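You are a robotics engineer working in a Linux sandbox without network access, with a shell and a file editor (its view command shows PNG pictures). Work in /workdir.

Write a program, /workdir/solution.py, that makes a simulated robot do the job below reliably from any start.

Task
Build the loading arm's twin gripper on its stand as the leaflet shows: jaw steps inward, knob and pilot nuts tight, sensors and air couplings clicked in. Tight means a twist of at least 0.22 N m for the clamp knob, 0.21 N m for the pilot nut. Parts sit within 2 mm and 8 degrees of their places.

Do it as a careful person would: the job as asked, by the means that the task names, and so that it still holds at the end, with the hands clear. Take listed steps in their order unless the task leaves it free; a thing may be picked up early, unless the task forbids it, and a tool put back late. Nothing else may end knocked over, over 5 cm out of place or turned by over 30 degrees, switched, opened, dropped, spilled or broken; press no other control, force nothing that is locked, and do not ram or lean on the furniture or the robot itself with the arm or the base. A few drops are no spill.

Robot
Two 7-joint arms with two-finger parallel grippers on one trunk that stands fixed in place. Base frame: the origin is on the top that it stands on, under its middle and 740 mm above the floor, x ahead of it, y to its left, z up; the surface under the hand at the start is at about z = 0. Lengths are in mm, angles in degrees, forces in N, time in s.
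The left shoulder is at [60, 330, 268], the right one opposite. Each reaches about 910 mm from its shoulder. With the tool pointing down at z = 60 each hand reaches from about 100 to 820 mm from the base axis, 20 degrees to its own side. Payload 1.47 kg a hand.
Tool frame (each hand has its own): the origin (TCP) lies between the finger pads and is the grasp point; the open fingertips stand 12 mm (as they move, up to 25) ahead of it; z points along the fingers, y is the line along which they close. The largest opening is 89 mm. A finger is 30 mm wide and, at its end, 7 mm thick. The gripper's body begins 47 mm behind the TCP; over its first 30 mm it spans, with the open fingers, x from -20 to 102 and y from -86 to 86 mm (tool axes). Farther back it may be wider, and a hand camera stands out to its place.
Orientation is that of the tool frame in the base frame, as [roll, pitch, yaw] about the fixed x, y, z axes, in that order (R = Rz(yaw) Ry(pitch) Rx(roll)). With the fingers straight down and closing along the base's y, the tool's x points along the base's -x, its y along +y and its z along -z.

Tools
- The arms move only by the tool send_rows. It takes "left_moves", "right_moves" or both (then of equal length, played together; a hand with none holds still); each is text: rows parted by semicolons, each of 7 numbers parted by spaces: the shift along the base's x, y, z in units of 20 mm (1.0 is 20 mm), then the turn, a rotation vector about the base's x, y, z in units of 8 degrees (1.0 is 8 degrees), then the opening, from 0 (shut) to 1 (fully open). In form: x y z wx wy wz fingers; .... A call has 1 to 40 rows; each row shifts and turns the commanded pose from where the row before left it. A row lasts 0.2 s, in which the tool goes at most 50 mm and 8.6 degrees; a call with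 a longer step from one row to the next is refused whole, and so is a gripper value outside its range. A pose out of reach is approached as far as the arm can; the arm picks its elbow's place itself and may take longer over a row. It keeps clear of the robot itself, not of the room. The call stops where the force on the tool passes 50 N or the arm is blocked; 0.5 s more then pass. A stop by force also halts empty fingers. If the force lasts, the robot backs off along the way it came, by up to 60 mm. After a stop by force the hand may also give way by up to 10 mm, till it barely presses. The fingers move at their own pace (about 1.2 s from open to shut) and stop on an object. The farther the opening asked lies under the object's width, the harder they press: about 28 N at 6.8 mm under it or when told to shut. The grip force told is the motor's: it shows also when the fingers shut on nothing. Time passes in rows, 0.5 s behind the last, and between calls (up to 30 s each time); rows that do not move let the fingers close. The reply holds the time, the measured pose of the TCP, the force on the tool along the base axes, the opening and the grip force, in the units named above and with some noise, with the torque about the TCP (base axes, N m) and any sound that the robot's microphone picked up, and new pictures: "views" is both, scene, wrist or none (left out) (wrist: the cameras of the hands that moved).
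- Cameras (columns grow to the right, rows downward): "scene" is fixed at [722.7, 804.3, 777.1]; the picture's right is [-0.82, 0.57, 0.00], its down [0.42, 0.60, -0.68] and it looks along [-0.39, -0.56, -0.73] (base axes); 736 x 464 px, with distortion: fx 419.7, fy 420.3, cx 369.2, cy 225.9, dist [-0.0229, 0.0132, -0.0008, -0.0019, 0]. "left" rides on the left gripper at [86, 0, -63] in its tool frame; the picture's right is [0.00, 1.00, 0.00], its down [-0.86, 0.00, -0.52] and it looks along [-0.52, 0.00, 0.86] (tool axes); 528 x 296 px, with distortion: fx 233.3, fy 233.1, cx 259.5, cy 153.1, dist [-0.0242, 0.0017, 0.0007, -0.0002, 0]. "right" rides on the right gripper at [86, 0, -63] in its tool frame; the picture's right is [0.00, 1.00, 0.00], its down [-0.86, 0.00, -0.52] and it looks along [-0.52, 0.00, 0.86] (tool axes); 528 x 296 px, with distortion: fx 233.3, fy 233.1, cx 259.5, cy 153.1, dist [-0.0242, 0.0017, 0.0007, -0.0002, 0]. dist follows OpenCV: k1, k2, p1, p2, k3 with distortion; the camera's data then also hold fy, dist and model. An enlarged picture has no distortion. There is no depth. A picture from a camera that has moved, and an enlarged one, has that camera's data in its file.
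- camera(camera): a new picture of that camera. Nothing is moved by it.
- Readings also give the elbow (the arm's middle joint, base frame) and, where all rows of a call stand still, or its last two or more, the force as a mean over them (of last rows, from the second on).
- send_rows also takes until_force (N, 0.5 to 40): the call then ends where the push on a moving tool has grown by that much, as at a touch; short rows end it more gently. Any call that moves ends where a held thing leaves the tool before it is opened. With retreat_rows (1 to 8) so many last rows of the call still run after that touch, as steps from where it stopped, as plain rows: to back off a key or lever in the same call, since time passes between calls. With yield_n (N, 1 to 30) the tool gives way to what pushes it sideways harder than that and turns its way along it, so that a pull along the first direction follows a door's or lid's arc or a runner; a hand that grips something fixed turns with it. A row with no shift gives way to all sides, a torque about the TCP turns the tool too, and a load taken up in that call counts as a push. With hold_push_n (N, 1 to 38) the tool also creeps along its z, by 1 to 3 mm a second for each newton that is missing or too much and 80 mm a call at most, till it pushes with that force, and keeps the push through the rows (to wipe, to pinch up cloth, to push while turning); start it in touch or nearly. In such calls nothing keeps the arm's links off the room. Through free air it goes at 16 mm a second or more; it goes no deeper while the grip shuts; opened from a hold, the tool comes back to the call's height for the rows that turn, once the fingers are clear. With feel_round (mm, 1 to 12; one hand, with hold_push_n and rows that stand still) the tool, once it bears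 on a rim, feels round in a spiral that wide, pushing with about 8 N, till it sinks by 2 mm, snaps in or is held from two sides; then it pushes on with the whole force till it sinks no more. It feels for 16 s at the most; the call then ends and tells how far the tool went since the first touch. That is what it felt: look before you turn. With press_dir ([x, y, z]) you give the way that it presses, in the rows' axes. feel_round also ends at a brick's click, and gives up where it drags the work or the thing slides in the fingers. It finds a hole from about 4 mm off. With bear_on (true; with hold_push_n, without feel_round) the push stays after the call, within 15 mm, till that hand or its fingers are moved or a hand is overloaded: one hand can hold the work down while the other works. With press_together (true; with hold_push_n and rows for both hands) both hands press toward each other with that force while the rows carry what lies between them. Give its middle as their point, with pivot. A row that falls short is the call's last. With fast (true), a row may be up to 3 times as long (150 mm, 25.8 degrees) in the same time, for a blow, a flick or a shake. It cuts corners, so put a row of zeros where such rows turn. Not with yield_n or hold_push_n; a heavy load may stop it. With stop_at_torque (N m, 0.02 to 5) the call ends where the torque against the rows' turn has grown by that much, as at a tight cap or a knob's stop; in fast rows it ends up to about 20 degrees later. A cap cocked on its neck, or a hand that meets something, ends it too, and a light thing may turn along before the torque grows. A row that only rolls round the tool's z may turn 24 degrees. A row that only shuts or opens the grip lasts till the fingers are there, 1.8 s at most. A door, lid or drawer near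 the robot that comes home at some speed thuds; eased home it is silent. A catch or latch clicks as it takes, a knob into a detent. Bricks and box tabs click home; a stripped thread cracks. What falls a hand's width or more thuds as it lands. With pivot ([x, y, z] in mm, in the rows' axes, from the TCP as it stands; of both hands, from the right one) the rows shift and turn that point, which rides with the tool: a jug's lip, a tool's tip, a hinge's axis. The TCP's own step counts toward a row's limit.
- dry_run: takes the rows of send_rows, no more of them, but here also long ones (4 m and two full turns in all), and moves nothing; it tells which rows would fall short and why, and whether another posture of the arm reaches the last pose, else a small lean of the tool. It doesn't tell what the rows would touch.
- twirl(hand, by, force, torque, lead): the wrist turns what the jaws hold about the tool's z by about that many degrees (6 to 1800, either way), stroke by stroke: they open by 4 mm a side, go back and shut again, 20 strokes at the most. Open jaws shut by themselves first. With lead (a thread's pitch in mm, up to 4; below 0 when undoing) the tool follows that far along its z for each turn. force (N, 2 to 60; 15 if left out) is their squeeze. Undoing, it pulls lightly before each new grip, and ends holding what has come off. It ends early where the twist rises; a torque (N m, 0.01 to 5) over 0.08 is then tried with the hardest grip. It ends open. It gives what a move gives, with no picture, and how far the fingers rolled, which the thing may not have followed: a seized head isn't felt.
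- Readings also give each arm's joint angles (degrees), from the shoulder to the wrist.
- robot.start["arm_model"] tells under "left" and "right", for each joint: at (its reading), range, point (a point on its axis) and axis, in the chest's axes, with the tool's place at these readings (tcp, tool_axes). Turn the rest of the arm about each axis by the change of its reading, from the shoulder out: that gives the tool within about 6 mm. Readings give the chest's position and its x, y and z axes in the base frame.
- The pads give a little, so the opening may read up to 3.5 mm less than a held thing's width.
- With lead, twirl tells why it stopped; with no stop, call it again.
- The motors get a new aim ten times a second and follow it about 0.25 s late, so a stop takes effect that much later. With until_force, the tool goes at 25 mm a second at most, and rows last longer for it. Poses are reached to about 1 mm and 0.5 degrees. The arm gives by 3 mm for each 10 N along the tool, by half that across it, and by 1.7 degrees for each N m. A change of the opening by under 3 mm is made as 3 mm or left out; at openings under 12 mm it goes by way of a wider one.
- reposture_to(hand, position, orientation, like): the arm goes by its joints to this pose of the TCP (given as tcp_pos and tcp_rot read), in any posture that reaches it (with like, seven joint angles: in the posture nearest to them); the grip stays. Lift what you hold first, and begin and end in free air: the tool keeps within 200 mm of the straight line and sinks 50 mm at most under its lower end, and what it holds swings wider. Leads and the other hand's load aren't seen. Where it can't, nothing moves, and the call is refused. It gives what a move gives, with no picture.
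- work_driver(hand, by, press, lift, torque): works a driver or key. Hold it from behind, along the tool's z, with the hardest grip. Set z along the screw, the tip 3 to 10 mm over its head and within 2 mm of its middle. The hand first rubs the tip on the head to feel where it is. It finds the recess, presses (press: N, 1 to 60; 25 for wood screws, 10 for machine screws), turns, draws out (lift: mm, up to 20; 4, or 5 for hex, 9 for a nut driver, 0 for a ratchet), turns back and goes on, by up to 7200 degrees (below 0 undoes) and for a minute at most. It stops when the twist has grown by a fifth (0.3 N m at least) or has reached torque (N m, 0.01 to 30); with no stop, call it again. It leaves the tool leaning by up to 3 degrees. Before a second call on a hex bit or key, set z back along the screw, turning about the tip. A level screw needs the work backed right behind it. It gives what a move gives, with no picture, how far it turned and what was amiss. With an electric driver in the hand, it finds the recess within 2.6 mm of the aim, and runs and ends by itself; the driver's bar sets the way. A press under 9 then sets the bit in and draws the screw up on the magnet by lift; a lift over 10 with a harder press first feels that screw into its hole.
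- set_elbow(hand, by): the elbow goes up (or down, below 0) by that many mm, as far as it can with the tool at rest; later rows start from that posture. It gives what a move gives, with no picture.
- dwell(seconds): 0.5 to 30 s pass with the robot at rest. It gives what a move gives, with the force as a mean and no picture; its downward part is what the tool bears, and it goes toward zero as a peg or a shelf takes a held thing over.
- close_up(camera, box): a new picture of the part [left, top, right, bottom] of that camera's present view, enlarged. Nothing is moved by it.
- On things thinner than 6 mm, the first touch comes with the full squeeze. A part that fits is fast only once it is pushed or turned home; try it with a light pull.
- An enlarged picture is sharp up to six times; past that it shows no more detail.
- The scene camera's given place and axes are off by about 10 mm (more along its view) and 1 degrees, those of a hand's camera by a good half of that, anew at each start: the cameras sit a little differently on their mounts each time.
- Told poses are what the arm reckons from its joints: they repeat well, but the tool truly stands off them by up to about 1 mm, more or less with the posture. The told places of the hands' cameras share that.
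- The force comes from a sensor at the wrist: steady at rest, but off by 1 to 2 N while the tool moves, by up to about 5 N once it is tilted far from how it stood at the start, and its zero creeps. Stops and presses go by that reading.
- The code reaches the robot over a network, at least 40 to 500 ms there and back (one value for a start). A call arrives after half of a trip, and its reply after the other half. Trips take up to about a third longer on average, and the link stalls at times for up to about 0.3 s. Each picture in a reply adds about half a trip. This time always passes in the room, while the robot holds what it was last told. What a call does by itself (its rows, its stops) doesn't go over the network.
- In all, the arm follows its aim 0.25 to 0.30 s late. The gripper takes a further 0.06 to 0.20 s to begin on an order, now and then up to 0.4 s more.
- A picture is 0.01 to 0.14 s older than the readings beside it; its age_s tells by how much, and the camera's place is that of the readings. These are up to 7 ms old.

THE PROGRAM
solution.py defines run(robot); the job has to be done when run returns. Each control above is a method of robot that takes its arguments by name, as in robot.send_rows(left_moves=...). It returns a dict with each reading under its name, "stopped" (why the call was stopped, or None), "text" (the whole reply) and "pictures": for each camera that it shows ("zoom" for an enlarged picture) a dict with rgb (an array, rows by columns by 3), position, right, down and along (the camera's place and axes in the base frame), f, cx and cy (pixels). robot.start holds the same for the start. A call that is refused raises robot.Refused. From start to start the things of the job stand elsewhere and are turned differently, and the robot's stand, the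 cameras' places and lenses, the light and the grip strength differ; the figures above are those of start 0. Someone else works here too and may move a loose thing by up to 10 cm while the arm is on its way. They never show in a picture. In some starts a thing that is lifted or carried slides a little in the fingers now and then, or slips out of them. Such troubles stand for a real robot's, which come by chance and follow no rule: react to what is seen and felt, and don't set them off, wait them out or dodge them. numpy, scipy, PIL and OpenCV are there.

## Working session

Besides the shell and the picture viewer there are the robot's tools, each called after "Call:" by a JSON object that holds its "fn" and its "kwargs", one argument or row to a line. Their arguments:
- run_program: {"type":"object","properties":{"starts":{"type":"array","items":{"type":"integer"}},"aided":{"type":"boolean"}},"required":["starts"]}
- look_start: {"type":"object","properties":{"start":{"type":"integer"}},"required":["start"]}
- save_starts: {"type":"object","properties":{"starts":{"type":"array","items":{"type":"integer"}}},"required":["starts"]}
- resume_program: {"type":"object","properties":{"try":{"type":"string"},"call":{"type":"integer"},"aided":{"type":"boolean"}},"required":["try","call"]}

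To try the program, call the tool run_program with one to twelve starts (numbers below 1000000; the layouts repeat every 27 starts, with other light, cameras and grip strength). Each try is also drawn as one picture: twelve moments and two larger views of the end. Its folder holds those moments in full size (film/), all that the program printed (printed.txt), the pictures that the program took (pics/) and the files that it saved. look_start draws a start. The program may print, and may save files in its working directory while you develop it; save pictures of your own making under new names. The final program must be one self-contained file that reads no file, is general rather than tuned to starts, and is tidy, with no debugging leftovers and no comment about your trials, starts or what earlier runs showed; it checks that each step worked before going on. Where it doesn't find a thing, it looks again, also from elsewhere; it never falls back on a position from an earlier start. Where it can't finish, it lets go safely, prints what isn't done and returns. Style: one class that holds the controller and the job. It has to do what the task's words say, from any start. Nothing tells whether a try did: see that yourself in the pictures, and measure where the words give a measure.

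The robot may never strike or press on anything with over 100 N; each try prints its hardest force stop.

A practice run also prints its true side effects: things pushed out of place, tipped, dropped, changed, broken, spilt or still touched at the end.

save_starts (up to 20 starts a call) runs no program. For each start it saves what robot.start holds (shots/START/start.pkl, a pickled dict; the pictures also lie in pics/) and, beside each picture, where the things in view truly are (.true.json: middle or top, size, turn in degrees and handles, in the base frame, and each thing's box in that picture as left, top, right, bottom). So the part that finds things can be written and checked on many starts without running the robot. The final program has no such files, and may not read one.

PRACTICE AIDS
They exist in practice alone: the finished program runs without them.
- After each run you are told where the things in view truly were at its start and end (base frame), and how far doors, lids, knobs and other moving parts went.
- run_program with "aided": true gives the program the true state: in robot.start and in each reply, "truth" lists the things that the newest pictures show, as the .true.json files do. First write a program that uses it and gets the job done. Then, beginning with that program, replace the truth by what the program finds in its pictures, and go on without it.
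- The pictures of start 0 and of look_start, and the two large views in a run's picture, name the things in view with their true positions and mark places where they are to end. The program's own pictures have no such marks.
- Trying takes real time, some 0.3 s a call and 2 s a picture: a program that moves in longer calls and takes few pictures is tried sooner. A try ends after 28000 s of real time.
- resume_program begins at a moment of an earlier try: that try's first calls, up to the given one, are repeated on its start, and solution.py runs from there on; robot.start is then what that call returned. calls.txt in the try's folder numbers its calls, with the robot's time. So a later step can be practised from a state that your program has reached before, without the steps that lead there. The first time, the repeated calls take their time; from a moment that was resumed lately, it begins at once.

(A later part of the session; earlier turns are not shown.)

```bash
cd /workdir && cat src/m_controller.py
```

```text
# ---------------------------------------------------------------- the controller and the job

BIG_THINGS = {'bar': 'blue', 'rack': 'white', 'rest': 'wood'}
TWIST = 0.3                 # N m, with a margin over what counts as tight
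LEAD = 2.6                  # mm a turn
ARM_GIVE = 0.15             # mm for each newton across the tool


class Setback(Exception):
    """A step did not go as planned."""


class GripperBuilder:
    """Drives the two arms and builds the twin gripper."""

    def __init__(self, robot):
        self.robot = robot
        self.readings = dict(robot.start)
        self.start_pictures = robot.start['pictures']
        self.aim = {hand: self.tool(hand) for hand in HANDS}    # the commanded poses
        self.arrivals = dict.fromkeys(HANDS, 1)                 # how many readings each aim rests on
        self.opening = dict.fromkeys(HANDS, FULL_OPENING)
        self.mounts = {}                                        # the cameras' measured places on the tools
        self.bench = self.stand = self.leaflet = None
        self.main, self.side = HANDS                            # the assembling and the helping hand
        self.hand = self.main                                   # the hand that is at work
        self.things = []                                        # what lies on the bench
        self.built = []                                         # the steps that are done
        self.held = None
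        self.lost = []                                          # places round which something has to be sought
        self.shunned = []                                       # hands and tool poses that have failed
        self.random = np.random.default_rng(0)

    # ------------------------------------------------------------ moving

    def call(self, control, **arguments):
        try:
            reply = getattr(self.robot, control)(**arguments)
        except self.robot.Refused as refusal:
            raise Setback(f'{control} was refused: {refusal}') from refusal
        self.readings.update(reply)
        return reply

    def tool(self, hand=None):
        hand = hand or self.hand
        return frame(*self.readings[f'{hand}_tcp_pos'], *self.readings[f'{hand}_tcp_rot'])

    def width(self):
        return self.readings[f'{self.hand}_width']

    def force(self):
        return np.array(self.readings[f'{self.hand}_contact_force'])

    def joints(self):
        return self.readings[f'{self.hand}_joint angles']

    def reset_aim(self):
        self.aim[self.hand], self.arrivals[self.hand] = self.tool(), 0

    def follow(self, poses, opening=None, **options):
        """Takes the tool through poses that lie a row apart; tells whether it got to the last."""
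        hand = self.hand
        if opening is not None:
            self.opening[hand] = opening
        for first in range(0, len(poses), 40):
            batch = poses[first:first + 40]
            moves = {f'{hand}_moves': rows(self.aim[hand], batch, self.opening[hand])}
            stopped = self.call('send_rows', views='none', **moves, **options)['stopped']
            shift, angle = gap(self.tool(), batch[-1])
            arrived = not stopped and shift < 5 and angle < 3
            if arrived and not options:
                self.arrivals[hand] += 1
                self.aim[hand] = blend(batch[-1], self.tool(), 1 / min(self.arrivals[hand], 4))
            elif arrived and 'hold_push_n' not in options:
                self.aim[hand] = batch[-1]
            else:
                self.reset_aim()
            self.check_hold()
            if not arrived:
                return False
        return True

    def go(self, goal, stride=40.0, **options):
        return self.follow(line(self.aim[self.hand], goal, stride), **options)

    def rise(self, height):
        """Lifts the tool straight up, gently at first."""
        start = self.aim[self.hand]
        return self.follow([raised(start, min(height, h)) for h in (4, 12, *np.arange(28, height + 16, 16))])

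    def set_fingers(self, opening):
        self.follow([self.aim[self.hand]], opening)

    def check_hold(self):
        if self.held and self.width() < self.held['width'] - 5:
            kind, self.held = self.held['kind'], None
            self.lost.append(self.tool()[:3, 3])
            raise Setback(f'the {kind} slipped out of the fingers')

    def assembly(self):
        """The solids of the stand and of what is built on it, in the stand's frame."""
        return MODELS['stand'] + [dict(solid, pose=seat @ solid['pose'])
                                  for kind, seat in self.built for solid in MODELS[kind]]

    def fixtures(self):
        """Bounding shapes of the robot's trunk, the leaflet, the wall and the stand with all on it."""
        return np.vstack([bounds(TRUNK + arm_base('left') + arm_base('right'), frame()), bounds(WALL, self.bench),
                          bounds(EASEL, self.leaflet), bounds(self.assembly(), self.stand)])

    def obstacles(self, hand, but=None):
        """Bounding shapes of all that a hand and its arm must keep clear of."""
        idle = other(hand)
        tool, elbow = self.tool(idle), np.array(self.readings[f'{idle}_elbow'])
        if idle == self.hand and self.mounts:
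            tool = self.resting_poses(idle)[0]
            elbow = posture(idle, tool)[1]
        balls = np.array([(0, 0, -40, 90), (80, 0, -80, 45), (0, 0, -140, 70), (0, 0, -230, 65)], float)
        balls[:, :3] = place(tool, balls[:, :3])
        found = posture(idle, tool)
        balls = np.vstack([balls, arm_balls(idle, elbow, found[2] if found else balls[-1, :3])])
        arm = [post(r, z - r, z + r, 'white', x, y) for x, y, z, r in balls]
        arm.append(post(116, 205, 345, 'white', *SHOULDERS[idle][:2]))
        return np.vstack([bounds(TRUNK + arm, frame()), KEEP_OUT[idle], bounds(WALL, self.bench),
                          bounds(EASEL, self.leaflet), bounds(self.assembly(), self.stand)]
                         + [thing['boxes'] for thing in self.things if thing is not but])

    def load_balls(self, points, opening=None):
        """The hand, at its present and its next opening, and points of the held part, as balls in the tool's frame."""
        balls = [hand_balls(round(width)) for width in (self.width(), opening or self.width())]
        if self.held:
            balls.append(np.c_[place(self.held['pose'], points), np.zeros(len(points))])
        return np.vstack(balls)

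    def meets_itself(self, poses):
        """Whether the robot would stop on a way to keep clear of its own body."""
        moves = rows(self.aim[self.hand], poses[::-(len(poses) // 40 + 1)][::-1], self.opening[self.hand])
        return 'would meet' in self.call('dry_run', **{f'{self.hand}_moves': moves})['text']

    def travel(self, goals, opening=None, descent=0.0):
        """Takes the hand by a free way to the first goal that it can get to and descend from; tells whether it did."""
        hand = self.hand
        bar_known = self.built or self.known('bar') or self.held
        unseen = bounds([block(-2000, 2000, -2000, 2000, -50, 47 if bar_known else 110, 'white')], frame())
        boxes = np.vstack([self.obstacles(hand), unseen])
        balls = self.load_balls(self.held and part_points(self.held['kind']), opening)
        for goal in goals:
            ways = itertools.islice(routes(hand, self.aim[hand], self.joints()[6], goal, balls, boxes), 0, 12, 4)
            poses = next((way for way in ways if not self.meets_itself(way + [raised(goal, -descent)])), None)
            if poses:
                self.arrivals[hand] = 0
                arrived = self.follow(poses, opening)
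                self.lift_elbow()
                if arrived:
                    return True
        return False

    def lift_elbow(self):
        """Brings the elbow back over the arm, where the arm's model expects it."""
        if abs(self.joints()[2]) > 25:
            self.call('set_elbow', hand=self.hand, by=250)
            self.reset_aim()

    def unwind(self):
        """Turns the hand's camera away from its own arm, which leaves the wrist free both ways."""
        terms = arm_terms(self.hand, self.tool(), 0)
        goal = arm_pose(self.hand, [terms[0], np.clip(terms[1], 260, 520), max(terms[2], 340), 0, 0, 0])
        angles = Rotation.from_matrix(goal[:3, :3]).as_euler('xyz', degrees=True)
        self.call('reposture_to', hand=self.hand, position=goal[:3, 3].tolist(), orientation=angles.tolist(),
                  like=posture(self.hand, goal)[0].tolist())
        self.reset_aim()

    def resting_poses(self, hand):
        """Poses that fold an arm up high; first those away from the other arm, the stand and the wall."""
        def merit(pose):
            wall = min(420 - place(inverse(self.bench), pose[:3, 3])[1], 130)
            return 10 * wall + gap(pose, self.bench)[0] + np.linalg.norm(pose[:3, 3] - SHOULDERS[other(hand)])

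        return sorted((arm_pose(hand, [bearing, 380, 740, 0, -70, 0]) for bearing in range(-90, 91, 15)),
                      key=merit, reverse=True)

    def park(self):
        if not self.travel(self.resting_poses(self.hand)):
            raise Setback(f'the {self.hand} arm finds no way to rest')

    def use(self, hand):
        """Gets the other arm out of the way and a hand ready to work."""
        if hand != self.hand:
            self.park()
            self.hand = hand
        if hand not in self.mounts:
            self.calibrate()

    # ------------------------------------------------------------ looking

    def look(self, point=None, zoom=1.0, middle=None):
        """An enlarged picture from the hand's camera, about a point or a pixel."""
        wide, mount = self.start_pictures[self.hand], self.mounts.get(self.hand, CAMERA_MOUNT)
        size = np.array(wide['rgb'].shape[1::-1], float)
        if point is not None:
            local = place(inverse(self.tool() @ mount), point)
            middle = [wide['cx'], wide['cy']] + wide['f'] * local[:2] / max(local[2], 1)
        corner = np.clip((size / 2 if middle is None else middle) - size / zoom / 2, 0, size - size / zoom)
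        box = np.r_[corner, corner + size / zoom].tolist()
        picture = self.call('close_up', camera=self.hand, box=box)['pictures']['zoom']
        tool, opening = self.tool(), self.width()
        fingers = bounds(finger_solids(opening) + knuckle_solids(opening), tool)
        return dict(view_of(picture, tool @ mount, fingers), tool=tool, opening=opening)

    def find_stand(self):
        """Finds the stand roughly in the scene's picture; the leaflet stands on its far side."""
        picture = self.start_pictures['scene']
        for _ in range(3):
            for pose in rough_poses([view_of(picture, camera_pose(picture), NOTHING)], 'stand', 'green')[:1]:
                self.stand = self.bench = pose
                self.leaflet = pose @ frame(y=190)
                self.main, self.side = sorted(HANDS, key=lambda hand: place(inverse(self.bench), SHOULDERS[hand])[1])
                return
            picture = self.call('camera', camera='scene')['pictures']['scene']
        raise Setback('the stand is not in sight')

    def calibrate(self):
        """Measures the camera's place on the hand, and the stand's, from views of the fingers and the stand."""
        outward = heading(self.stand[:3, 3] - SHOULDERS[self.hand])
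        fingers, sights = [], []
        for along, yaw, lean in ((0, 0, 15), (-60, -70, 0), (60, -135, -10), (60, 70, 25), (-60, 135, 5)):
            point = place(self.stand, [along, 0, 20])
            if self.travel([vantage(point, outward + yaw * less, lean + more, distance) for less, more, distance
                            in ((1, 0, 230), (1, -lean, 240), (0.8, -lean, 260), (0.5, 20, 260))], FULL_OPENING):
                fingers.append(self.look(zoom=1.7, middle=(260, 235)))
                sights.append(self.look())
        if not sights:
            raise Setback(f'the {self.hand} hand cannot get over the stand')
        mount = pose_of(np.median([rough_mount(view)[:3, 3] for view in fingers], axis=0), CAMERA_MOUNT[:3, :3])
        views = [dict(view, pose=view['tool'] @ mount) for view in sights]
        stand = big_thing(views, 'stand', lies_about('stand', self.stand), 45)
        if not stand:
            raise Setback('the stand does not look as expected')
        mount, stand, share = calibrated(mount, fingers, sights, stand['pose'])
        if share < 0.3:
            raise Setback(f'the {self.hand} camera cannot be measured')
        self.mounts[self.hand] = mount
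        if self.hand == self.main:
            self.stand = stand
            self.bench = min((stand, stand @ frame(yaw=180)), key=lambda pose: gap(pose, self.bench)[1])

    def find_leaflet(self):
        """Measures where the leaflet stands, which the arms must keep clear of."""
        middle, facing = place(self.bench, [0, 260, 110]), heading(self.bench[:, 1])
        for turned in (150, -150, 180, 120, -120, 90, -90):
            if self.travel([vantage(middle, facing + turned, lean, 400) for lean in (-20, -10, 0)], FULL_OPENING):
                view = self.look()
                rough = leaflet_in(with_evidence(view, middle), self.bench)
                pose, share = fit_pose([view], LEAFLET, rough, [6, 6, 0, 0, 0, 2], [6, 4, 4, 3, 2, 2])
                if share > 0.36:
                    self.leaflet = pose
                    return
        raise Setback('the leaflet is not in sight')

    def on_bench(self, points):
        along, across, _ = place(inverse(self.bench), points).T
        return (along > -600) & (along < 720) & (across > -330) & (across < 440)

    def bench_points(self, spacing):
        """Points all over the free part of the bench."""
        points = place(self.bench, list(itertools.product(
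            np.arange(-560, 681, spacing), np.arange(-300, 401, spacing), [10])))
        return points[(distances(self.fixtures(), points).min(0) > 15) & (points[:, 0] > -60)]

    def known(self, kind):
        return [thing for thing in self.things if thing['kind'] == kind]

    def missing(self):
        """The kinds of thing of which fewer are accounted for than there are."""
        wanted = dict(COUNTS, bar=1, rest=int(bool(self.built)))
        found = [thing['kind'] for thing in self.things] + [kind for kind, _ in self.built]
        return [kind for kind, count in wanted.items() if found.count(kind) < count]

    def forget(self, things):
        self.things = [thing for thing in self.things if not any(thing is gone for gone in things)]

    def blockers(self):
        return np.vstack([self.fixtures()] + [thing['boxes'] for thing in self.things if thing['kind'] in BIG_THINGS])

    def take_in_big_things(self, views):
        for kind, colour in BIG_THINGS.items():
            if not self.known(kind) and not (kind == 'bar' and self.built):
                for pose in rough_poses(views, kind, colour, self.blockers()):
< truncated lines 288-397 >
...onward:
                    plans.append(dict(plan, hand=hand, thing=thing, goal=goal, cost=plan['cost'] + onward['cost']))
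                if len(plans) > 8:
                    break
            if plans:
                return min(plans, key=lambda plan: plan['cost'])
        return None

    def plan_for(self, kind, seat):
        """The best plan to take a part to its seat or, failing that, to a better place; or None."""
        seatings, things = self.seatings(kind, seat), self.known(kind)
        takes = [self.takes(self.main, thing) for thing in things]
        plans = [dict(plan, hand=self.main, thing=thing, goal=None) for thing, take in zip(things, takes)
                 for plan in [cheapest(kind, take, seatings)] if plan]
        for hand in (self.hand, other(self.hand)):
            for thing in things:
                if min([np.inf] + [plan['cost'] - 45 * (plan['goal'] is not None) for plan in plans]) > 90:
                    plan = self.plan_move(hand, thing, self.takes(hand, thing), seatings)
                    plans += [dict(plan, cost=plan['cost'] + 20)] if plan else []
        return min(plans, key=lambda plan: plan['cost'], default=None)

    def plan_room(self, kind):
        """A plan to move a neighbour away from a part that cannot be taken; or None."""
        for thing in self.known(kind):
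            for near in self.things:
                if near is not thing and near['kind'] in COUNTS and gap(near['pose'], thing['pose'])[0] < 75:
                    for hand in (self.hand, other(self.hand)):
                        plan = self.plan_move(hand, near, self.takes(hand, near))
                        if plan:
                            return plan
        return None

    def choose(self, kind, seat):
        """A plan for getting a part; while there is none, the hands take turns at searching the bench."""
        searches = [(hand, farthest) for farthest in (560, 440) for hand in (self.main, self.side)]
        while True:
            while self.lost and self.missing():
                self.search_round(self.lost.pop())
            self.lost.clear()
            plan = self.plan_for(kind, seat) or self.plan_room(kind)
            if plan:
                return plan
            if not searches:
                raise Setback(f'no {kind} is found that can be taken')
            hand, farthest = searches.pop(0)
            self.use(hand)
            self.search(self.bench_points(40), farthest)

    # ------------------------------------------------------------ handling

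    def approach(self, plan):
        """Brings a hand over a part and suits the plan to how it is seen to lie; returns the plan, or None."""
        self.use(plan['hand'])
        for _ in range(3):
            over = raised(plan['take']['tool'], STANDOFF)
            there = self.travel([over], FULL_OPENING) or self.travel([over], plan['take']['opening'])
            thing = there and self.inspect(plan['thing'])
            takes = thing and self.takes(self.hand, thing)[1](plan['grip'])
            if not takes:
                break
            plan = dict(plan, thing=thing, take=takes[0])
            if np.less(gap(raised(takes[0]['tool'], STANDOFF), self.tool()), (15, 25)).all():
                return plan
        self.shunned.append((self.hand, plan['take']['tool']))
        return None

    def fetch(self, kind, seat):
        """Gets a part into the main hand, held so that it can go to its seat; returns the stances there."""
        for _ in range(10):
            plan = self.approach(self.choose(kind, seat))
            if plan:
                self.grasp(plan)
                if plan['goal'] is None:
                    return plan['puts']
                self.put_down(plan['puts'])
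        raise Setback(f'no {kind} can be got')

    def grasp(self, plan):
        """Comes down round a part, shuts the fingers on it and lifts it."""
        thing, tool = plan['thing'], plan['take']['tool']
        kind, grip = thing['kind'], grips(thing['kind'])[plan['grip']]
        self.shunned.append((self.hand, tool))
        over = raised(tool, STANDOFF - 8)
        self.follow(line(self.aim[self.hand], over) + [over] * 4, plan['take']['opening'])
        self.go(tool, 5, until_force=7)
        if gap(self.tool(), tool)[0] > 2.5:
            raise Setback(f'the fingers do not get round the {kind}')
        self.set_fingers(0)
        narrowest = grip['width'] if plan['goal'] is None else min(hold[2] for hold in HOLDS[kind])
        if not narrowest - 4 < self.width() < grip['width'] + 2.5:
            raise Setback(f'the {kind} is not between the pads as planned')
        self.shunned.pop()
        self.forget([thing])
        missed = place(inverse(self.tool()), tool[:3, 3]) * [1, 0, 1]
        self.held = dict(kind=kind, grip=plan['grip'], width=self.width(), origin=thing['pose'],
                         pose=frame(*missed) @ inverse(grip['pose']))
        self.rise(STANDOFF + 6)

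    def let_go(self, opening, height):
        self.held = None
        self.set_fingers(opening)
        self.rise(height)

    def put_down(self, puts):
        """Sets the held part on the bench, by the first of some stances that can be got to."""
        for put in puts[:4]:
            if self.travel([raised(put['tool'], STANDOFF + 6)]):
                self.go(raised(put['tool'], 14), 5, until_force=9)
                self.go(raised(put['tool'], -2), 1.2, until_force=4)
                thing = thing_at(self.held['kind'], self.tool() @ self.held['pose'])
                self.things.append(dict(thing, range=np.inf))
                self.let_go(put['opening'], STANDOFF)
                return
        raise Setback(f'the {self.held["kind"]} cannot be set down')

    def see_held(self, view):
        """Measures how the held part sits in the fingers; tells whether it has slid."""
        kind, pivot = self.held['kind'], frame(z=fingertip(self.width()) - 6)

        def fitted(start, spread):
            def shifted(change):
                return pivot @ nudged(frame(), start + change) @ inverse(pivot) @ self.held['pose']

            sight = view, MODELS[kind], view['fingers'], lambda change: (view['tool'] @ shifted(change), view['pose'])
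            change, shares = fit_edges([sight], spread + [2 if kind == 'body' else 0.05], [2.5, 2, 1.5, 1, 1, 0.7])
            return shares[0], shifted(change)

        kept = fitted(np.zeros(6), [0.5, 0.2, 0.3, 0.05, 0.3])
        slid_ = max((fitted(np.array([x, 0, z, 0, turned, 0]), [2, 0.2, 2, 0.05, 4])
                     for x in (-4, 0, 4) for z in (0, 4, 8) for turned in (-9, 0, 9)), key=lambda fit: fit[0])
        has_slid = slid_[0] > 1.15 * kept[0] + 0.03
        self.held['pose'] = (slid_ if has_slid else kept)[1]
        return has_slid

    def see_stand(self, view, blockers=NOTHING):
        """The stand's pose as one view shows it, free of the arm's error there."""
        stand, share = fit_pose([view], self.assembly(), self.stand, [1.5, 1.5, 0.7, 0, 0, 0.15],
                                [2.5, 2, 1.5, 1, 1, 0.7], blockers)
        return stand if share > 0.2 and gap(stand, self.stand)[0] < 3 else self.stand

    def line_up(self, seat, puts):
        """Brings the held part over its seat; returns the stance in which it will be seated."""
        kind = self.held['kind']
        for put in puts[:4]:
            if self.travel([raised(put['tool'], ENTRY[kind] + HOVER)]):
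                break
        else:
            raise Setback(f'the {kind} cannot be brought over its seat')
        part = self.tool() @ self.held['pose']
        spin = min(spins(kind), key=lambda spin: gap(self.stand @ seat @ spin, part)[1])
        view = self.look((part[:3, 3] + self.stand[:3] @ seat[:, 3]) / 2, 1.0 if kind == 'bar' else 1.4)
        has_slid = self.see_held(view)
        stand = self.see_stand(view, bounds(MODELS[kind], view['tool'] @ self.held['pose']))
        tool = stand @ seat @ spin @ inverse(self.held['pose'])
        if has_slid:
            off_axis = np.hypot(*self.held['pose'][:2, 3]) > 1.5 or tilt(tool) < 178
            room = clearance(self.hand, tool, hand_balls(round(self.width()) + 4), self.obstacles(self.hand))
            if room < 0 or kind in SCREWS and off_axis:
                raise Setback(f'the {kind} has slid in the fingers')
        return dict(put, tool=tool)

    def short_of(self, tool):
        return self.tool()[2, 3] - tool[2, 3]

    def press(self, force, rows=3, **options):
        self.follow([self.aim[self.hand]] * rows, hold_push_n=force, press_dir=[0, 0, -1], **options)

    def slide_home(self, kind, tool):
        """Lowers the held part onto its seat, feeling for the way where it catches."""
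        self.go(raised(tool, -3.5), 2.5, until_force=12)
        for twist in (0, 0, 1.5, -3, 4.5, -6):
            if self.short_of(tool) < 2.5:
                return
            if twist and len(spins(kind)) <= 3:
                self.go(nudged(self.aim[self.hand], np.array([0, 0, 2, 0, 0, twist / (4 if kind == 'bar' else 1)])))
            else:
                self.press(12, feel_round=3)
            self.go(raised(self.aim[self.hand], -3.5 - self.short_of(tool)), 2.5, until_force=14)
        if self.short_of(tool) > 2.5:
            raise Setback(f'the {kind} does not go home')

    def screw_home(self, kind, tool):
        """Sets the held part on its thread and turns it till it is tight."""
        self.go(raised(tool, ENTRY[kind] - 5), 1.5, until_force=5)
        if self.short_of(tool) > ENTRY[kind] + 2.5:
            raise Setback(f'the {kind} does not meet its thread')
        self.held = None
        for _ in range(5):
            stopped = self.call('twirl', hand=self.hand, by=1800, force=20, torque=TWIST, lead=LEAD)['stopped']
            self.reset_aim()
            self.opening[self.hand] = self.width()
            if stopped and 'torque asked' in stopped:
                return
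        raise Setback(f'the {kind} does not get tight')

    def push_straight(self, force):
        """Pushes down ever harder, making up for the arm's give to the side; tells whether something snapped in."""
        hand, start, rest, drift, snapped = self.hand, self.tool(), self.force(), np.zeros(3), False
        for _ in range(10):
            moves = rows(frame(), [frame(*-drift[:2], -3.5)] * 4, self.opening[hand])
            reply = self.call('send_rows', views='none', **{f'{hand}_moves': moves})
            load, snapped = self.force() - rest, 'snap' in reply['text']
            if snapped or reply['stopped'] or load[2] > force:
                break
            drift = drift / 2 + self.tool()[:3, 3] - start[:3, 3] - ARM_GIVE * load
        self.reset_aim()
        return snapped

    def click_home(self, kind, tool):
        """Pushes the held plug into its socket till it snaps in; without a snap, a light pull tries it."""
        self.go(raised(tool, -2), 1.5, until_force=8)
        for _ in range(2):
            if self.short_of(tool) > 7.3:
                self.press(12, feel_round=3)
        if self.short_of(tool) > 7.3:
            raise Setback(f'the {kind} does not find its socket')
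        held, self.held = self.held, None
        for _ in range(2):
            if self.push_straight(33):
                return
            self.set_fingers(held['width'] + 6)
            self.go(raised(tool, 5))
            self.set_fingers(0)
        if self.go(raised(self.aim[self.hand], 9), 1, until_force=6):
            self.held = held
            raise Setback(f'the {kind} does not click in')

    def check_seated(self, kind, seat):
        """Whether a part is seen on its seat."""
        view = self.look(place(self.stand @ seat, MIDDLES[kind]), 1.0 if kind == 'bar' else 1.8)
        stand = self.see_stand(view, bounds(MODELS[kind], self.stand @ seat))
        fits = [fit_pose([view], MODELS[kind], stand @ raised(seat, height), [0.5, 0.5, 1, 1, 1, 3],
                         [2, 1.5, 1, 1, 0.7], bounds(self.assembly(), stand)) for height in (0, 3, 6, 9)]
        return [(round(share, 2), np.round(gap(pose, stand @ seat), 1).tolist()) for pose, share in fits]

    def recover(self):
        """Backs out after a setback, and lays down what the hand still holds."""
        if not self.held:
            self.set_fingers(min(max(self.opening[self.hand], self.width() + 8), FULL_OPENING))
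        self.rise(max(10, 165 - self.tool()[2, 3]))
        if self.held:
            kind, boxes = self.held['kind'], self.obstacles(self.hand)
            goals = [self.held['origin']] + [pose_of(spot + self.held['origin'][2, 3] * UP, self.held['origin'][:3, :3])
                                             for spot in self.free_spots(self.hand, kind)]
            self.put_down([put for goal in goals
                           for put in stances(self.hand, kind, goal, boxes, STANDOFF)[1](self.held['grip'])[:2]])

    # ------------------------------------------------------------ the job

    def prepare(self):
        """Finds the stand, the leaflet and the parts."""
        self.find_stand()
        for self.hand in (self.main, self.side):
            self.unwind()
        self.use(self.main)
        self.find_leaflet()
        self.search(self.bench_points(40))

    def fit(self, kind, seat):
        """One step of the leaflet."""
        put = self.line_up(seat, self.fetch(kind, seat))
        origin = self.held['origin']
        self.shunned.append((self.hand, put['tool']))
        self.go(raised(put['tool'], ENTRY[kind] + 6), 8)
        home = self.screw_home if kind in SCREWS else self.click_home if kind in PLUGS else self.slide_home
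        home(kind, put['tool'])
        self.let_go(max(put['opening'], self.width()), ENTRY[kind] + HOVER + 10)
        self.check_seated(kind, seat)
        self.built.append((kind, seat))
        self.shunned.pop()
        if kind == 'bar':
            self.lost.append(origin[:3, 3])

    def insist(self, step, *arguments):
        """Does a step, backing out and beginning it anew after a setback; tells whether it is done."""
        for attempt in range(6):
            try:
                if attempt:
                    self.recover()
                step(*arguments)
                return True
            except Setback as setback:
                print(f'Setback: {setback}.')
        return False

    def leave(self):
        if self.held or len(self.built) < len(STEPS):
            self.recover()
        self.park()

    def run(self):
        try:
            if self.insist(self.prepare):
                for kind, seat in STEPS[len(self.built):]:
                    if not self.insist(self.fit, kind, seat):
                        break
        finally:
            if self.bench is not None:
                self.insist(self.leave)
            undone = [kind for kind, _ in STEPS[len(self.built):]]
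            print(f'Not fitted: {", ".join(undone)}.' if undone else 'The twin gripper is built.')


def run(robot):
    GripperBuilder(robot).run()
```

```bash
cd /workdir && sed -n 283,400p src/m_controller.py
```

```text
    def take_in_big_things(self, views):
        for kind, colour in BIG_THINGS.items():
            if not self.known(kind) and not (kind == 'bar' and self.built):
                for pose in rough_poses(views, kind, colour, self.blockers()):
                    thing = big_thing(views, kind, lies_about(kind, pose), 18, self.blockers())
                    if thing:
                        self.things.append(thing)
                        break

    def take_in(self, view, shown=0.8):
        """Brings the list of loose parts up to date with a view, where it shows them as well as any before."""
        boxes, eye = self.blockers(), view['pose'][:3, 3]
        loose = [thing for thing in self.things if thing['kind'] in COUNTS]
        stale = [thing for thing in loose if shown_share(view, thing['kind'], thing['pose'], boxes) > shown
                 and np.linalg.norm(thing['pose'][:3, 3] - eye) < max(250, 1.1 * thing['range'])]
        self.forget(stale)
        kept = [thing for thing in self.things if thing['kind'] in COUNTS]
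        self.things += [thing for thing in parts_in(view, boxes, kept, self.on_bench) if thing['shown'] > 0.75]
        for old in stale:
            if not overlaps(old, np.vstack([NOTHING] + [thing['boxes'] for thing in self.things])):
                again = examined(view, old['kind'], slid(view, old['kind'], old['pose'], 5, True)[1], boxes)
                if convincing(again, expected=True):
                    self.things.append(again)

    def search(self, points, farthest=560, stops=9):
        """Looks over points of the bench from as few poses as will show them, and takes in what it sees."""
        hand, boxes = self.hand, self.obstacles(self.hand)
        ring = ((260, 280, 0, 0), (260, 280, 25, 0), (400, 280, 18, 0), (520, 260, 18, 0), (620, 260, 30, 0),
                (700, 280, 45, 0), (300, 260, 10, 90), (300, 260, 10, -90))
        poses = [arm_pose(hand, [bearing + self.random.uniform(-8, 8), radius, height, 0, -lean, roll])
                 for bearing in range(-140, 141, 20) for radius, height, lean, roll in ring]
        poses += [vantage(point, heading(point - SHOULDERS[hand]) + self.random.uniform(-130, 130),
                          self.random.uniform(-5, 20), self.random.uniform(0.6, 0.8) * farthest)
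                  for point in self.random.choice(points, 60)]
        poses = [pose for pose in poses if clearance(hand, pose, hand_balls(FULL_OPENING), boxes) > 25]
        covers = np.array([in_sight(pose, points, farthest, boxes) for pose in poses]).reshape(-1, len(points))
        views = []
        while len(views) < 2 * stops and len(poses) and covers.sum(1).max() > len(points) / 120:
            best = np.argmax(covers.sum(1) / [1200 + gap(pose, self.aim[hand])[0] for pose in poses])
            if self.travel([poses[best]], FULL_OPENING):
                covers &= ~covers[best]
                views += [self.look(zoom=1.5, middle=corner) for corner in ((0, 0), (1000, 0))]
            covers[best] = False
        self.take_in_big_things(views)
        for view in views:
            self.take_in(with_evidence(view, boxes=boxes))

    def search_round(self, point, radius=150):
        points = self.bench_points(25)
        points = points[np.hypot(*(points - point)[:, :2].T) < radius]
        if len(points):
            self.search(points, 400, 3)

    def inspect(self, thing):
        """Looks closely at a thing and its neighbours; returns it as it lies now, or None if it has gone."""
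        kind, middle = thing['kind'], place(thing['pose'], MIDDLES[thing['kind']])
        view = self.look(middle, 1.0 if kind == 'bar' else 1.9)
        if kind == 'bar':
            self.forget([thing])
            self.things += filter(None, [big_thing([view], kind, [thing['pose']], 25, self.fixtures())])
        else:
            self.take_in(with_evidence(view, middle, self.blockers()), 0.6)
        near = [found for found in self.known(kind) if found is not thing
                and np.linalg.norm(place(found['pose'], MIDDLES[kind]) - middle) < 12]
        if not near:
            self.lost.append(middle)
        return near[0] if near else None

    # ------------------------------------------------------------ planning

    def bias(self, hand, eager=True):
        """A cost for a stance close to one that has failed and, if eager, for one far from where the hand is."""
        def cost(tool):
            shift, angle = gap(raised(tool, STANDOFF), self.aim[hand])
            likeness = [gap(tool, failed) for who, failed in self.shunned if who == hand]
            return (eager * (min(shift, 60) / 10 + shift / 100 + min(angle, 30) / 10)
                    + sum(8 + 25 * np.exp(-(turned / 40) ** 2) for away, turned in likeness if away < 40))
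        return cost

    def takes(self, hand, thing):
        return stances(hand, thing['kind'], thing['pose'], self.obstacles(hand, thing), STANDOFF, bias=self.bias(hand))

    def seatings(self, kind, seat):
        return stances(self.main, kind, self.stand @ seat, self.obstacles(self.main), ENTRY[kind] + HOVER,
                       SEAT_LEAN.get(kind, 1), self.bias(self.main, eager=False))

    def free_spots(self, hand, kind):
        """Clear places on the bench that both this hand and the main hand reach well, the best first."""
        points = self.bench_points(30)
        along, across, _ = place(inverse(self.bench), points).T
        room = distances(np.vstack([self.fixtures(), self.obstacles(hand)]), points).min(0)
        room -= np.abs(CORNERS[kind] - MIDDLES[kind]).max()
        away = {h: np.hypot(*(points - SHOULDERS[h])[:, :2].T) for h in HANDS}
        merit = np.minimum(room, 80) - np.abs(away[self.main] - 420) / 8 - np.maximum(away[hand] - 500, 0) / 4
        merit[(room < 20) | (across < -220) | (np.abs(along) > 480)] = -np.inf
        spots = []
        while len(spots) < 5 and merit.max() > -np.inf:
            spots.append(points[merit.argmax()] * [1, 1, 0])
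            merit[np.linalg.norm(points - spots[-1], axis=1) < 70] = -np.inf
        return spots

    def plan_move(self, hand, thing, takes, seatings=None):
        """A plan to lay a thing down in the clear, as near to its usual way as a hand can turn it; or None."""
        kind, boxes, spots = thing['kind'], self.obstacles(hand, thing), self.free_spots(hand, thing['kind'])
        main_boxes = self.obstacles(self.main, thing)
        for roll, pitch in RESTING[kind]:
            plans = []
            for spot, yaw in itertools.product(spots, range(0, period(kind, roll, pitch), 30)):
                goal = rested(kind, frame(0, 0, 0, roll, pitch, yaw)[:3, :3], spot)
                plan = cheapest(kind, takes, stances(hand, kind, goal, boxes, STANDOFF))
                onward = dict(cost=0)
                if plan and seatings and lies_as_usual(kind, goal):
                    onward = cheapest(kind, stances(self.main, kind, goal, main_boxes, STANDOFF), seatings)
                if plan and onward:
                    plans.append(dict(plan, hand=hand, thing=thing, goal=goal, cost=plan['cost'] + onward['cost']))
                if len(plans) > 8:
                    break
```

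```bash
cd /workdir && cat src/a_geometry.py src/b_models.py
```

```text
"""Builds the twin gripper on its stand, in the order of the leaflet.

Things are found by matching solid models against the hand cameras' pictures. Every move is
checked against a model of the bench, and every step is checked by feel and by sight.
Lengths are in mm and angles in degrees; a pose is a 4 x 4 matrix.
"""
import functools
import itertools

import cv2
import numpy as np
from scipy.spatial.transform import Rotation

# ---------------------------------------------------------------- poses

UP = np.array([0.0, 0.0, 1.0])


def turn(vector):
    return cv2.Rodrigues(np.radians(np.asarray(vector, float)))[0]


def turn_vector(rotation):
    return np.degrees(Rotation.from_matrix(rotation).as_rotvec())


def frame(x=0.0, y=0.0, z=0.0, roll=0.0, pitch=0.0, yaw=0.0):
    (cr, cp, cy), (sr, sp, sy) = (f(np.radians([roll, pitch, yaw])) for f in (np.cos, np.sin))
    return np.array([[cy * cp, cy * sp * sr - sy * cr, cy * sp * cr + sy * sr, x],
                     [sy * cp, sy * sp * sr + cy * cr, sy * sp * cr - cy * sr, y],
                     [-sp, cp * sr, cp * cr, z],
                     [0.0, 0.0, 0.0, 1.0]])


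def pose_of(position, rotation):
    pose = np.eye(4)
    pose[:3, :3], pose[:3, 3] = rotation, position
    return pose


def inverse(pose):
    return pose_of(-pose[:3, :3].T @ pose[:3, 3], pose[:3, :3].T)


def place(pose, points):
    return np.asarray(points, float) @ pose[:3, :3].T + pose[:3, 3]


def nudged(pose, change):
    """The pose shifted by change[:3] and turned about its origin by change[3:], in outer axes."""
    return pose_of(pose[:3, 3] + change[:3], turn(change[3:6]) @ pose[:3, :3])


def raised(pose, height):
    return pose_of(pose[:3, 3] + height * UP, pose[:3, :3])


def gap(a, b):
    """The shift and the turn between two poses."""
    cosine = (np.trace(a[:3, :3].T @ b[:3, :3]) - 1) / 2
    return np.linalg.norm(a[:3, 3] - b[:3, 3]), np.degrees(np.arccos(np.clip(cosine, -1, 1)))


def tilt(pose):
    return np.degrees(np.arccos(np.clip(pose[2, 2], -1, 1)))


def heading(vector):
    return np.degrees(np.arctan2(vector[1], vector[0]))


def wrapped(angle):
    return (angle + 180) % 360 - 180


def unit(vector):
    return vector / (np.linalg.norm(vector, axis=-1, keepdims=True) + 1e-12)


def blend(start, end, share):
    return nudged(start, share * np.r_[end[:3, 3] - start[:3, 3], turn_vector(end[:3, :3] @ start[:3, :3].T)])


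def line(start, end, stride=40.0, swing=8.0):
    """Poses on the straight way from start (left out) to end."""
    shift, angle = gap(start, end)
    count = max(1, int(np.ceil(max(shift / stride, angle / swing))))
    return [blend(start, end, (i + 1) / count) for i in range(count)]


# ---------------------------------------------------------------- solids

def lathe(profile, colour, x=0.0, y=0.0, pose=None):
    """A turned solid given by (radius, height) pairs; without a colour it is a hole."""
    profile = np.array(profile, float)
    radius, low, high = profile[:, 0].max(), profile[0, 1], profile[-1, 1]
    ring = np.exp(1j * np.linspace(0, 2 * np.pi, 16, endpoint=False))
    corners = [(r * c.real, r * c.imag, z) for r, z in profile for c in ring]
    return dict(round=True, shape=profile, colour=colour, corners=np.array(corners),
                pose=frame(x, y) if pose is None else pose,
                low=np.array([-radius, -radius, low]), high=np.array([radius, radius, high]))


def prism(outline, low, high, colour, pose=None):
    """A solid raised from a convex, anticlockwise outline."""
    outline = np.array(outline, float)
    corners = np.array([(x, y, z) for z in (low, high) for x, y in outline])
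    return dict(round=False, shape=outline, colour=colour, corners=corners,
                pose=frame() if pose is None else pose, low=corners.min(0), high=corners.max(0))


def block(x0, x1, y0, y1, low, high, colour, pose=None, corner=0.0):
    outline = [(x0 + corner, y0), (x1 - corner, y0), (x1, y0 + corner), (x1, y1 - corner),
               (x1 - corner, y1), (x0 + corner, y1), (x0, y1 - corner), (x0, y0 + corner)]
    return prism(outline if corner else outline[::2], low, high, colour, pose)


def post(radius, low, high, colour, x=0.0, y=0.0, chamfer=0.0):
    top = [(radius, high - chamfer), (radius - chamfer, high)] if chamfer else [(radius, high)]
    return lathe([(radius, low)] + top, colour, x, y)


def hole(radius, low, high, x=0.0, y=0.0, chamfer=0.7):
    return post(radius, low, high, None, x, y) if not chamfer else lathe(
        [(radius, low), (radius, high - chamfer), (radius + chamfer, high)], None, x, y)


def bounds(solids, pose):
    """The bounding boxes and cylinders of solids, one row each: pose inverse, half size, round."""
    rows = [np.r_[inverse(pose @ s['pose'] @ frame(*(s['low'] + s['high']) / 2))[:3].ravel(),
                  (s['high'] - s['low']) / 2, s['round']] for s in solids if s['colour']]
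    return np.array(rows).reshape(-1, 16)


def in_bounds_axes(boxes, points):
    maps = boxes[:, :12].reshape(-1, 3, 4)
    return points @ maps[:, :, :3].transpose(0, 2, 1) + maps[:, None, :, 3]


def distances(boxes, points):
    """The signed distance from each bounding shape (rows) to each point (columns)."""
    local = np.abs(in_bounds_axes(boxes, points))
    rounds = boxes[:, 15] > 0
    local[rounds, :, 0] = np.hypot(local[rounds, :, 0], local[rounds, :, 1])
    local[rounds, :, 1] = -1e3
    local -= boxes[:, None, 12:15]
    return np.linalg.norm(np.maximum(local, 0), axis=2) + np.minimum(local.max(2), 0)


def hidden_by(boxes, points, eye):
    """Which points have one of the bounding shapes between them and the eye."""
    if not len(boxes) or not len(points):
        return np.zeros(len(points), bool)
    start = in_bounds_axes(boxes, points)
    way = in_bounds_axes(boxes, eye[None]) - start + 1e-9
    half = boxes[:, None, 12:15]
    ends = np.stack([(-half - start) / way, (half - start) / way])
    enter, leave = ends.min(0).max(2), ends.max(0).min(2)
    a, b = (way[..., :2] ** 2).sum(2), (start[..., :2] * way[..., :2]).sum(2)
    root = np.sqrt(np.maximum(b * b - a * ((start[..., :2] ** 2).sum(2) - half[..., 0] ** 2), 0))
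    rounds = boxes[:, 15:] > 0
    enter = np.where(rounds, np.maximum(enter, (-b - root) / a), enter)
    leave = np.where(rounds, np.minimum(leave, (-b + root) / a), leave)
    return (np.minimum(leave, 1) - np.maximum(enter, 0) > 0.006).any(0)


def within(solids, points, skin=0.15):
    """Which points lie in the material of a model; holes count after the solids before them."""
    full = np.zeros(len(points), bool)
    for solid in solids:
        margin = skin if solid['colour'] else -skin
        local = place(inverse(solid['pose']), points)
        near = np.flatnonzero(((local > solid['low'] + margin)
                               & (local < solid['high'] - margin)).all(1))
        local, shape = local[near], solid['shape']
        if solid['round']:
            hit = np.hypot(*local[:, :2].T) < np.interp(local[:, 2], *shape.T[::-1]) - margin
        else:
            inward = unit(np.roll(shape, -1, 0) - shape)[:, ::-1] * [-1, 1]
            hit = (local[:, :2] @ inward.T - (shape * inward).sum(1) > margin).all(1)
        full[near[hit]] = bool(solid['colour'])
    return full


def edge_points(solids, eye, spacing):
    """Points on the edges and outlines of a model that the eye sees, and their directions."""
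    points, directions = [], []
    for solid in solids:
        shape, lines, arcs = solid['shape'], [], []
        if solid['round']:
            x, y, z = place(inverse(solid['pose']), eye)
            for radius, height in shape:
                count = max(10, int(2 * np.pi * radius / spacing))
                ring = np.exp(2j * np.pi * np.arange(count) / count)
                arcs.append(np.c_[radius * ring.real, radius * ring.imag, np.full(count, height),
                                  -ring.imag, ring.real, np.zeros(count)])
            for (r0, z0), (r1, z1) in zip(shape, shape[1:]):
                cosine = (r0 + (r1 - r0) * (z - z0) / (z1 - z0)) / (np.hypot(x, y) + 1e-9)
                if solid['colour'] and abs(cosine) < 1:
                    for angle in np.arctan2(y, x) + np.arccos(cosine) * np.array([1, -1]):
                        c, s = np.cos(angle), np.sin(angle)
                        lines.append((r0 * c, r0 * s, z0, r1 * c, r1 * s, z1))
        else:
            low, high = solid['low'][2], solid['high'][2]
            sides = unit(np.roll(shape, -1, 0) - shape)
            for a, b, bend in zip(shape, np.roll(shape, -1, 0), (sides * np.roll(sides, 1, 0)).sum(1)):
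                lines += [(*a, low, *b, low), (*a, high, *b, high)] + [(*a, low, *a, high)] * int(bend < 0.8)
        if lines:
            start, way = np.hsplit(np.array(lines), 2)
            way = way - start
            counts = np.round(np.linalg.norm(way, axis=1) / spacing).astype(int)
            index = np.repeat(np.arange(len(lines)), counts)
            share = (np.arange(len(index)) - (np.cumsum(counts) - counts)[index] + 0.5) / counts[index]
            arcs.append(np.c_[start[index] + share[:, None] * way[index], unit(way[index])])
        found = np.vstack(arcs)
        points.append(place(solid['pose'], found[:, :3]))
        directions.append(found[:, 3:] @ solid['pose'][:3, :3].T)
    points, directions = np.vstack(points), np.vstack(directions)
    for steps in (np.array([0.4, 0.9, 1.6, 2.6]), np.r_[4:20:2.0, 20:64:4.0]):
        rays = points[:, None] + steps[:, None] * unit(eye - points)[:, None]
        seen = ~within(solids, rays.reshape(-1, 3)).reshape(-1, len(steps)).any(1)
        points, directions = points[seen], directions[seen]
    return points, directions


# ---------------------------------------------------------------- the things of the job

BAR_SEAT = 28.0             # heights over the bench, on the stand
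BAR_TOP = 40.0
RODS = (-85.0, 85.0)
SLOTS = (90.0, 210.0, 330.0)
SOCKET_X, SOCKET_Y = 146.0, 15.0
RACK_TOP = 15.5
RACK_HOLES = {'sensor': (-60.0, -20.0), 'coupling': (20.0, 60.0)}


def polar(radius, angle):
    return radius * np.cos(np.radians(angle)), radius * np.sin(np.radians(angle))


def stand_model():
    solids = [block(-149.6, 149.6, -47.7, 47.7, 0, 10, 'green'), post(30, 10, 27.4, 'blue'),
              post(4, 28, 56, 'grey', chamfer=1), block(-120.3, -29.9, -45.8, -34.4, 10, 10.1, 'white'),
              post(4, 28, 39, 'grey', -36, chamfer=1), post(3, 28, 39, 'grey', 36, chamfer=1)]
    for side in (frame(), frame(yaw=180)):
        solids += [block(29, 140, -8, 8, 10, 27.7, 'green', side),
                   block(106.2, 129.8, -23.8, 23.8, 10, 27.7, 'green', side)]
    return solids


def bar_model():
    solids = [block(-161.8, 161.8, -28.9, 28.9, 0, 11.9, 'blue', corner=5),
              hole(4.3, 0, 11.9), hole(4.2, 0, 11.9, -36), hole(3.2, 0, 11.9, 36)]
    for rod in RODS:
        solids.append(post(4, 11.9, 85.8, 'grey', rod, chamfer=1))
        solids += [post(2.7, 11.9, 17.4, 'grey', rod + x, y, 0.8) for x, y in (polar(20, a) for a in SLOTS)]
    for x in (-SOCKET_X, SOCKET_X):
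        solids += [post(9.6, 11.9, 12, 'yellow', x, SOCKET_Y), hole(5.25, 0, 12, x, SOCKET_Y),
                   post(9.6, 11.9, 12, 'white', x, -SOCKET_Y), hole(3.75, 0, 12, x, -SOCKET_Y)]
    return solids


def body_model():
    solids = [lathe([(29, 0), (29, 12), (29, 25.4)], 'grey')]
    land = [polar(29, a) for a in np.linspace(-47, 47, 14)] + [polar(13.2, 30.5), polar(13.2, -30.5)]
    for angle in SLOTS:
        solids += [prism(land, 25.4, 35.6, 'grey', frame(yaw=angle + 60)),
                   block(27.5, 34, -5.8, 5.8, 17.6, 25.4, 'grey', frame(yaw=angle)),
                   post(2.45, 25.4, 33.6, 'grey', *polar(18.55, angle), 0.8)]
    return solids + [hole(11, 12, 25.4, chamfer=0), hole(4.4, 0, 12)]


def rack_model():
    holes = [hole(radius, 3, RACK_TOP, x, chamfer=0.5)
             for kind, radius in (('sensor', 5.2), ('coupling', 3.65)) for x in RACK_HOLES[kind]]
    return [block(-85, 85, -18, 18, 0, RACK_TOP, 'white', corner=4)] + holes


MODELS = {
    'stand': stand_model(),
    'rack': rack_model(),
    'rest': [block(-110, -90, -38, 38, 0, 12, 'wood'), block(90, 110, -38, 38, 0, 12, 'wood'),
             block(-90, 90, -8, 8, 0, 6, 'wood')],
    'bar': bar_model(),
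    'knob': [post(10, 0, 10, 'black'), post(17.6, 10, 32, 'black', chamfer=1), hole(4.3, 0, 32, chamfer=1.2)],
    'body': body_model(),
    'piston': [lathe([(9.8, 0), (10.4, 0.6), (10.4, 21.6), (9.8, 22.2)], 'yellow'),
               post(7.9, 22.2, 44.9, 'yellow', chamfer=0.7), hole(4.4, 0, 44.9)],
    'jaw': [block(-13, 12.9, -5.9, 5.9, 0, 9.6, 'black'), block(0.2, 12.9, -5.9, 5.9, 9.6, 17.8, 'black'),
            block(7.4, 12.9, -5.9, 5.9, 17.8, 28.8, 'black'), hole(2.75, 0, 9.6, -6.6, chamfer=0.6)],
    'cover': [post(24, 0, 4.6, 'red', chamfer=0.75), post(13, 4.6, 23.8, 'red', chamfer=0.75),
              hole(8.3, 0, 23.8)],
    'nut': [lathe([(12.5, 0), (14, 1.5), (14, 20.5), (12.5, 22)], 'grey'), hole(4.3, 0, 22, chamfer=1.5)],
    'coupling': [lathe([(2.7, 0), (3.4, 0.8), (3.4, 10)], 'yellow'), post(8, 10, 15, 'yellow'),
                 post(6.5, 15, 34, 'white'), post(7, 34, 38, 'blue', chamfer=0.8)],
    'sensor': [lathe([(4.1, 0), (4.9, 0.8), (4.9, 9.9)], 'grey'), post(8, 9.9, 13.9, 'grey'),
               post(6.5, 13.9, 35.9, 'yellow'), post(6.5, 35.9, 43.7, 'black', chamfer=1.5)],
}

# How many of each loose part there are, and the ways (roll, pitch) in which it can lie, the usual one first.
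COUNTS = {'knob': 1, 'body': 2, 'piston': 2, 'jaw': 6, 'cover': 2, 'nut': 2, 'coupling': 2, 'sensor': 2}
RESTING = {
    'bar': [(0, 0)],
    'knob': [(0, 0), (0, 180), (0, 90)],
    'body': [(0, 0), (0, 180), (90, 0)],
    'piston': [(0, 0), (0, 90), (0, 180)],
    'jaw': [(0, 0), (90, 0), (-90, 0), (0, 90), (0, -136.7)],
    'cover': [(0, 0), (0, 180), (0, 120)],
    'nut': [(0, 0), (0, 90)],
    'coupling': [(0, 93.5), (0, 180)],
    'sensor': [(0, 93), (0, 180)],
}
CORNERS = {kind: np.vstack([place(solid['pose'], solid['corners']) for solid in solids if solid['colour']])
           for kind, solids in MODELS.items()}
MIDDLES = {kind: np.array([0, 0, corners[:, 2].max() / 2]) for kind, corners in CORNERS.items()}


def rested(kind, rotation, spot):
    """The pose of a thing with that rotation whose middle is over a spot, and which touches the spot's level."""
    middle = rotation @ MIDDLES[kind]
    return pose_of([spot[0] - middle[0], spot[1] - middle[1], spot[2] - (CORNERS[kind] @ rotation[2]).min()], rotation)


def period(kind, roll, pitch):
    """The turn on the bench after which a part that lies that way looks the same."""
    return 360 if kind in ('bar', 'jaw') or (roll + pitch) % 180 else 120 if kind == 'body' else 1


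@functools.lru_cache(maxsize=None)
def filling(kind):
    """Points that fill a part's material evenly."""
    axes = (np.arange(low + 1, high, 4) for low, high in zip(CORNERS[kind].min(0), CORNERS[kind].max(0)))
    points = np.array(list(itertools.product(*axes)))
    return points[within(MODELS[kind], points)]


@functools.lru_cache(maxsize=None)
def attitudes(kind):
    """The rotations in which a loose part is sought."""
    return [frame(0, 0, 0, *way, yaw)[:3, :3] for way in RESTING[kind] for yaw in range(0, period(kind, *way), 15)]


def thing_at(kind, pose):
    return dict(kind=kind, pose=pose, boxes=bounds(MODELS[kind], pose))


def lies_as_usual(kind, pose):
    return frame(0, 0, 0, *RESTING[kind][0])[2, :3] @ pose[2, :3] > 0.95


# The leaflet's face with its printed frames, and the room that it takes on its easel, from the middle of its foot.
FACE = frame(roll=60)
LEAFLET = ([block(-215, 215, 0, 305, -4, 0, 'white', FACE), block(58, 196, 29, 70, 0, 0.1, 'blue', FACE)]
           + [block(x, x + 103, y, y + 89, 0, 0.1, 'white', FACE) for x in (-206, -103, 0, 103) for y in (98, 187)]
           + [block(x0, x1, 9, 98, 0, 0.1, 'white', FACE) for x0, x1 in ((-206, -103), (-103, 51.5), (51.5, 206))])
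EASEL = [block(-219, 219, 0, 312, -10, 2, 'white', FACE), block(-217, 217, 0, 190, 0, 3, 'white'),
         block(-110, 110, 55, 200, 0, 90, 'white'), block(-110, 110, 110, 200, 0, 190, 'white')]
WALL = [block(-1500, 1500, 452, 700, -50, 1500, 'white')]       # in the stand's frame
```

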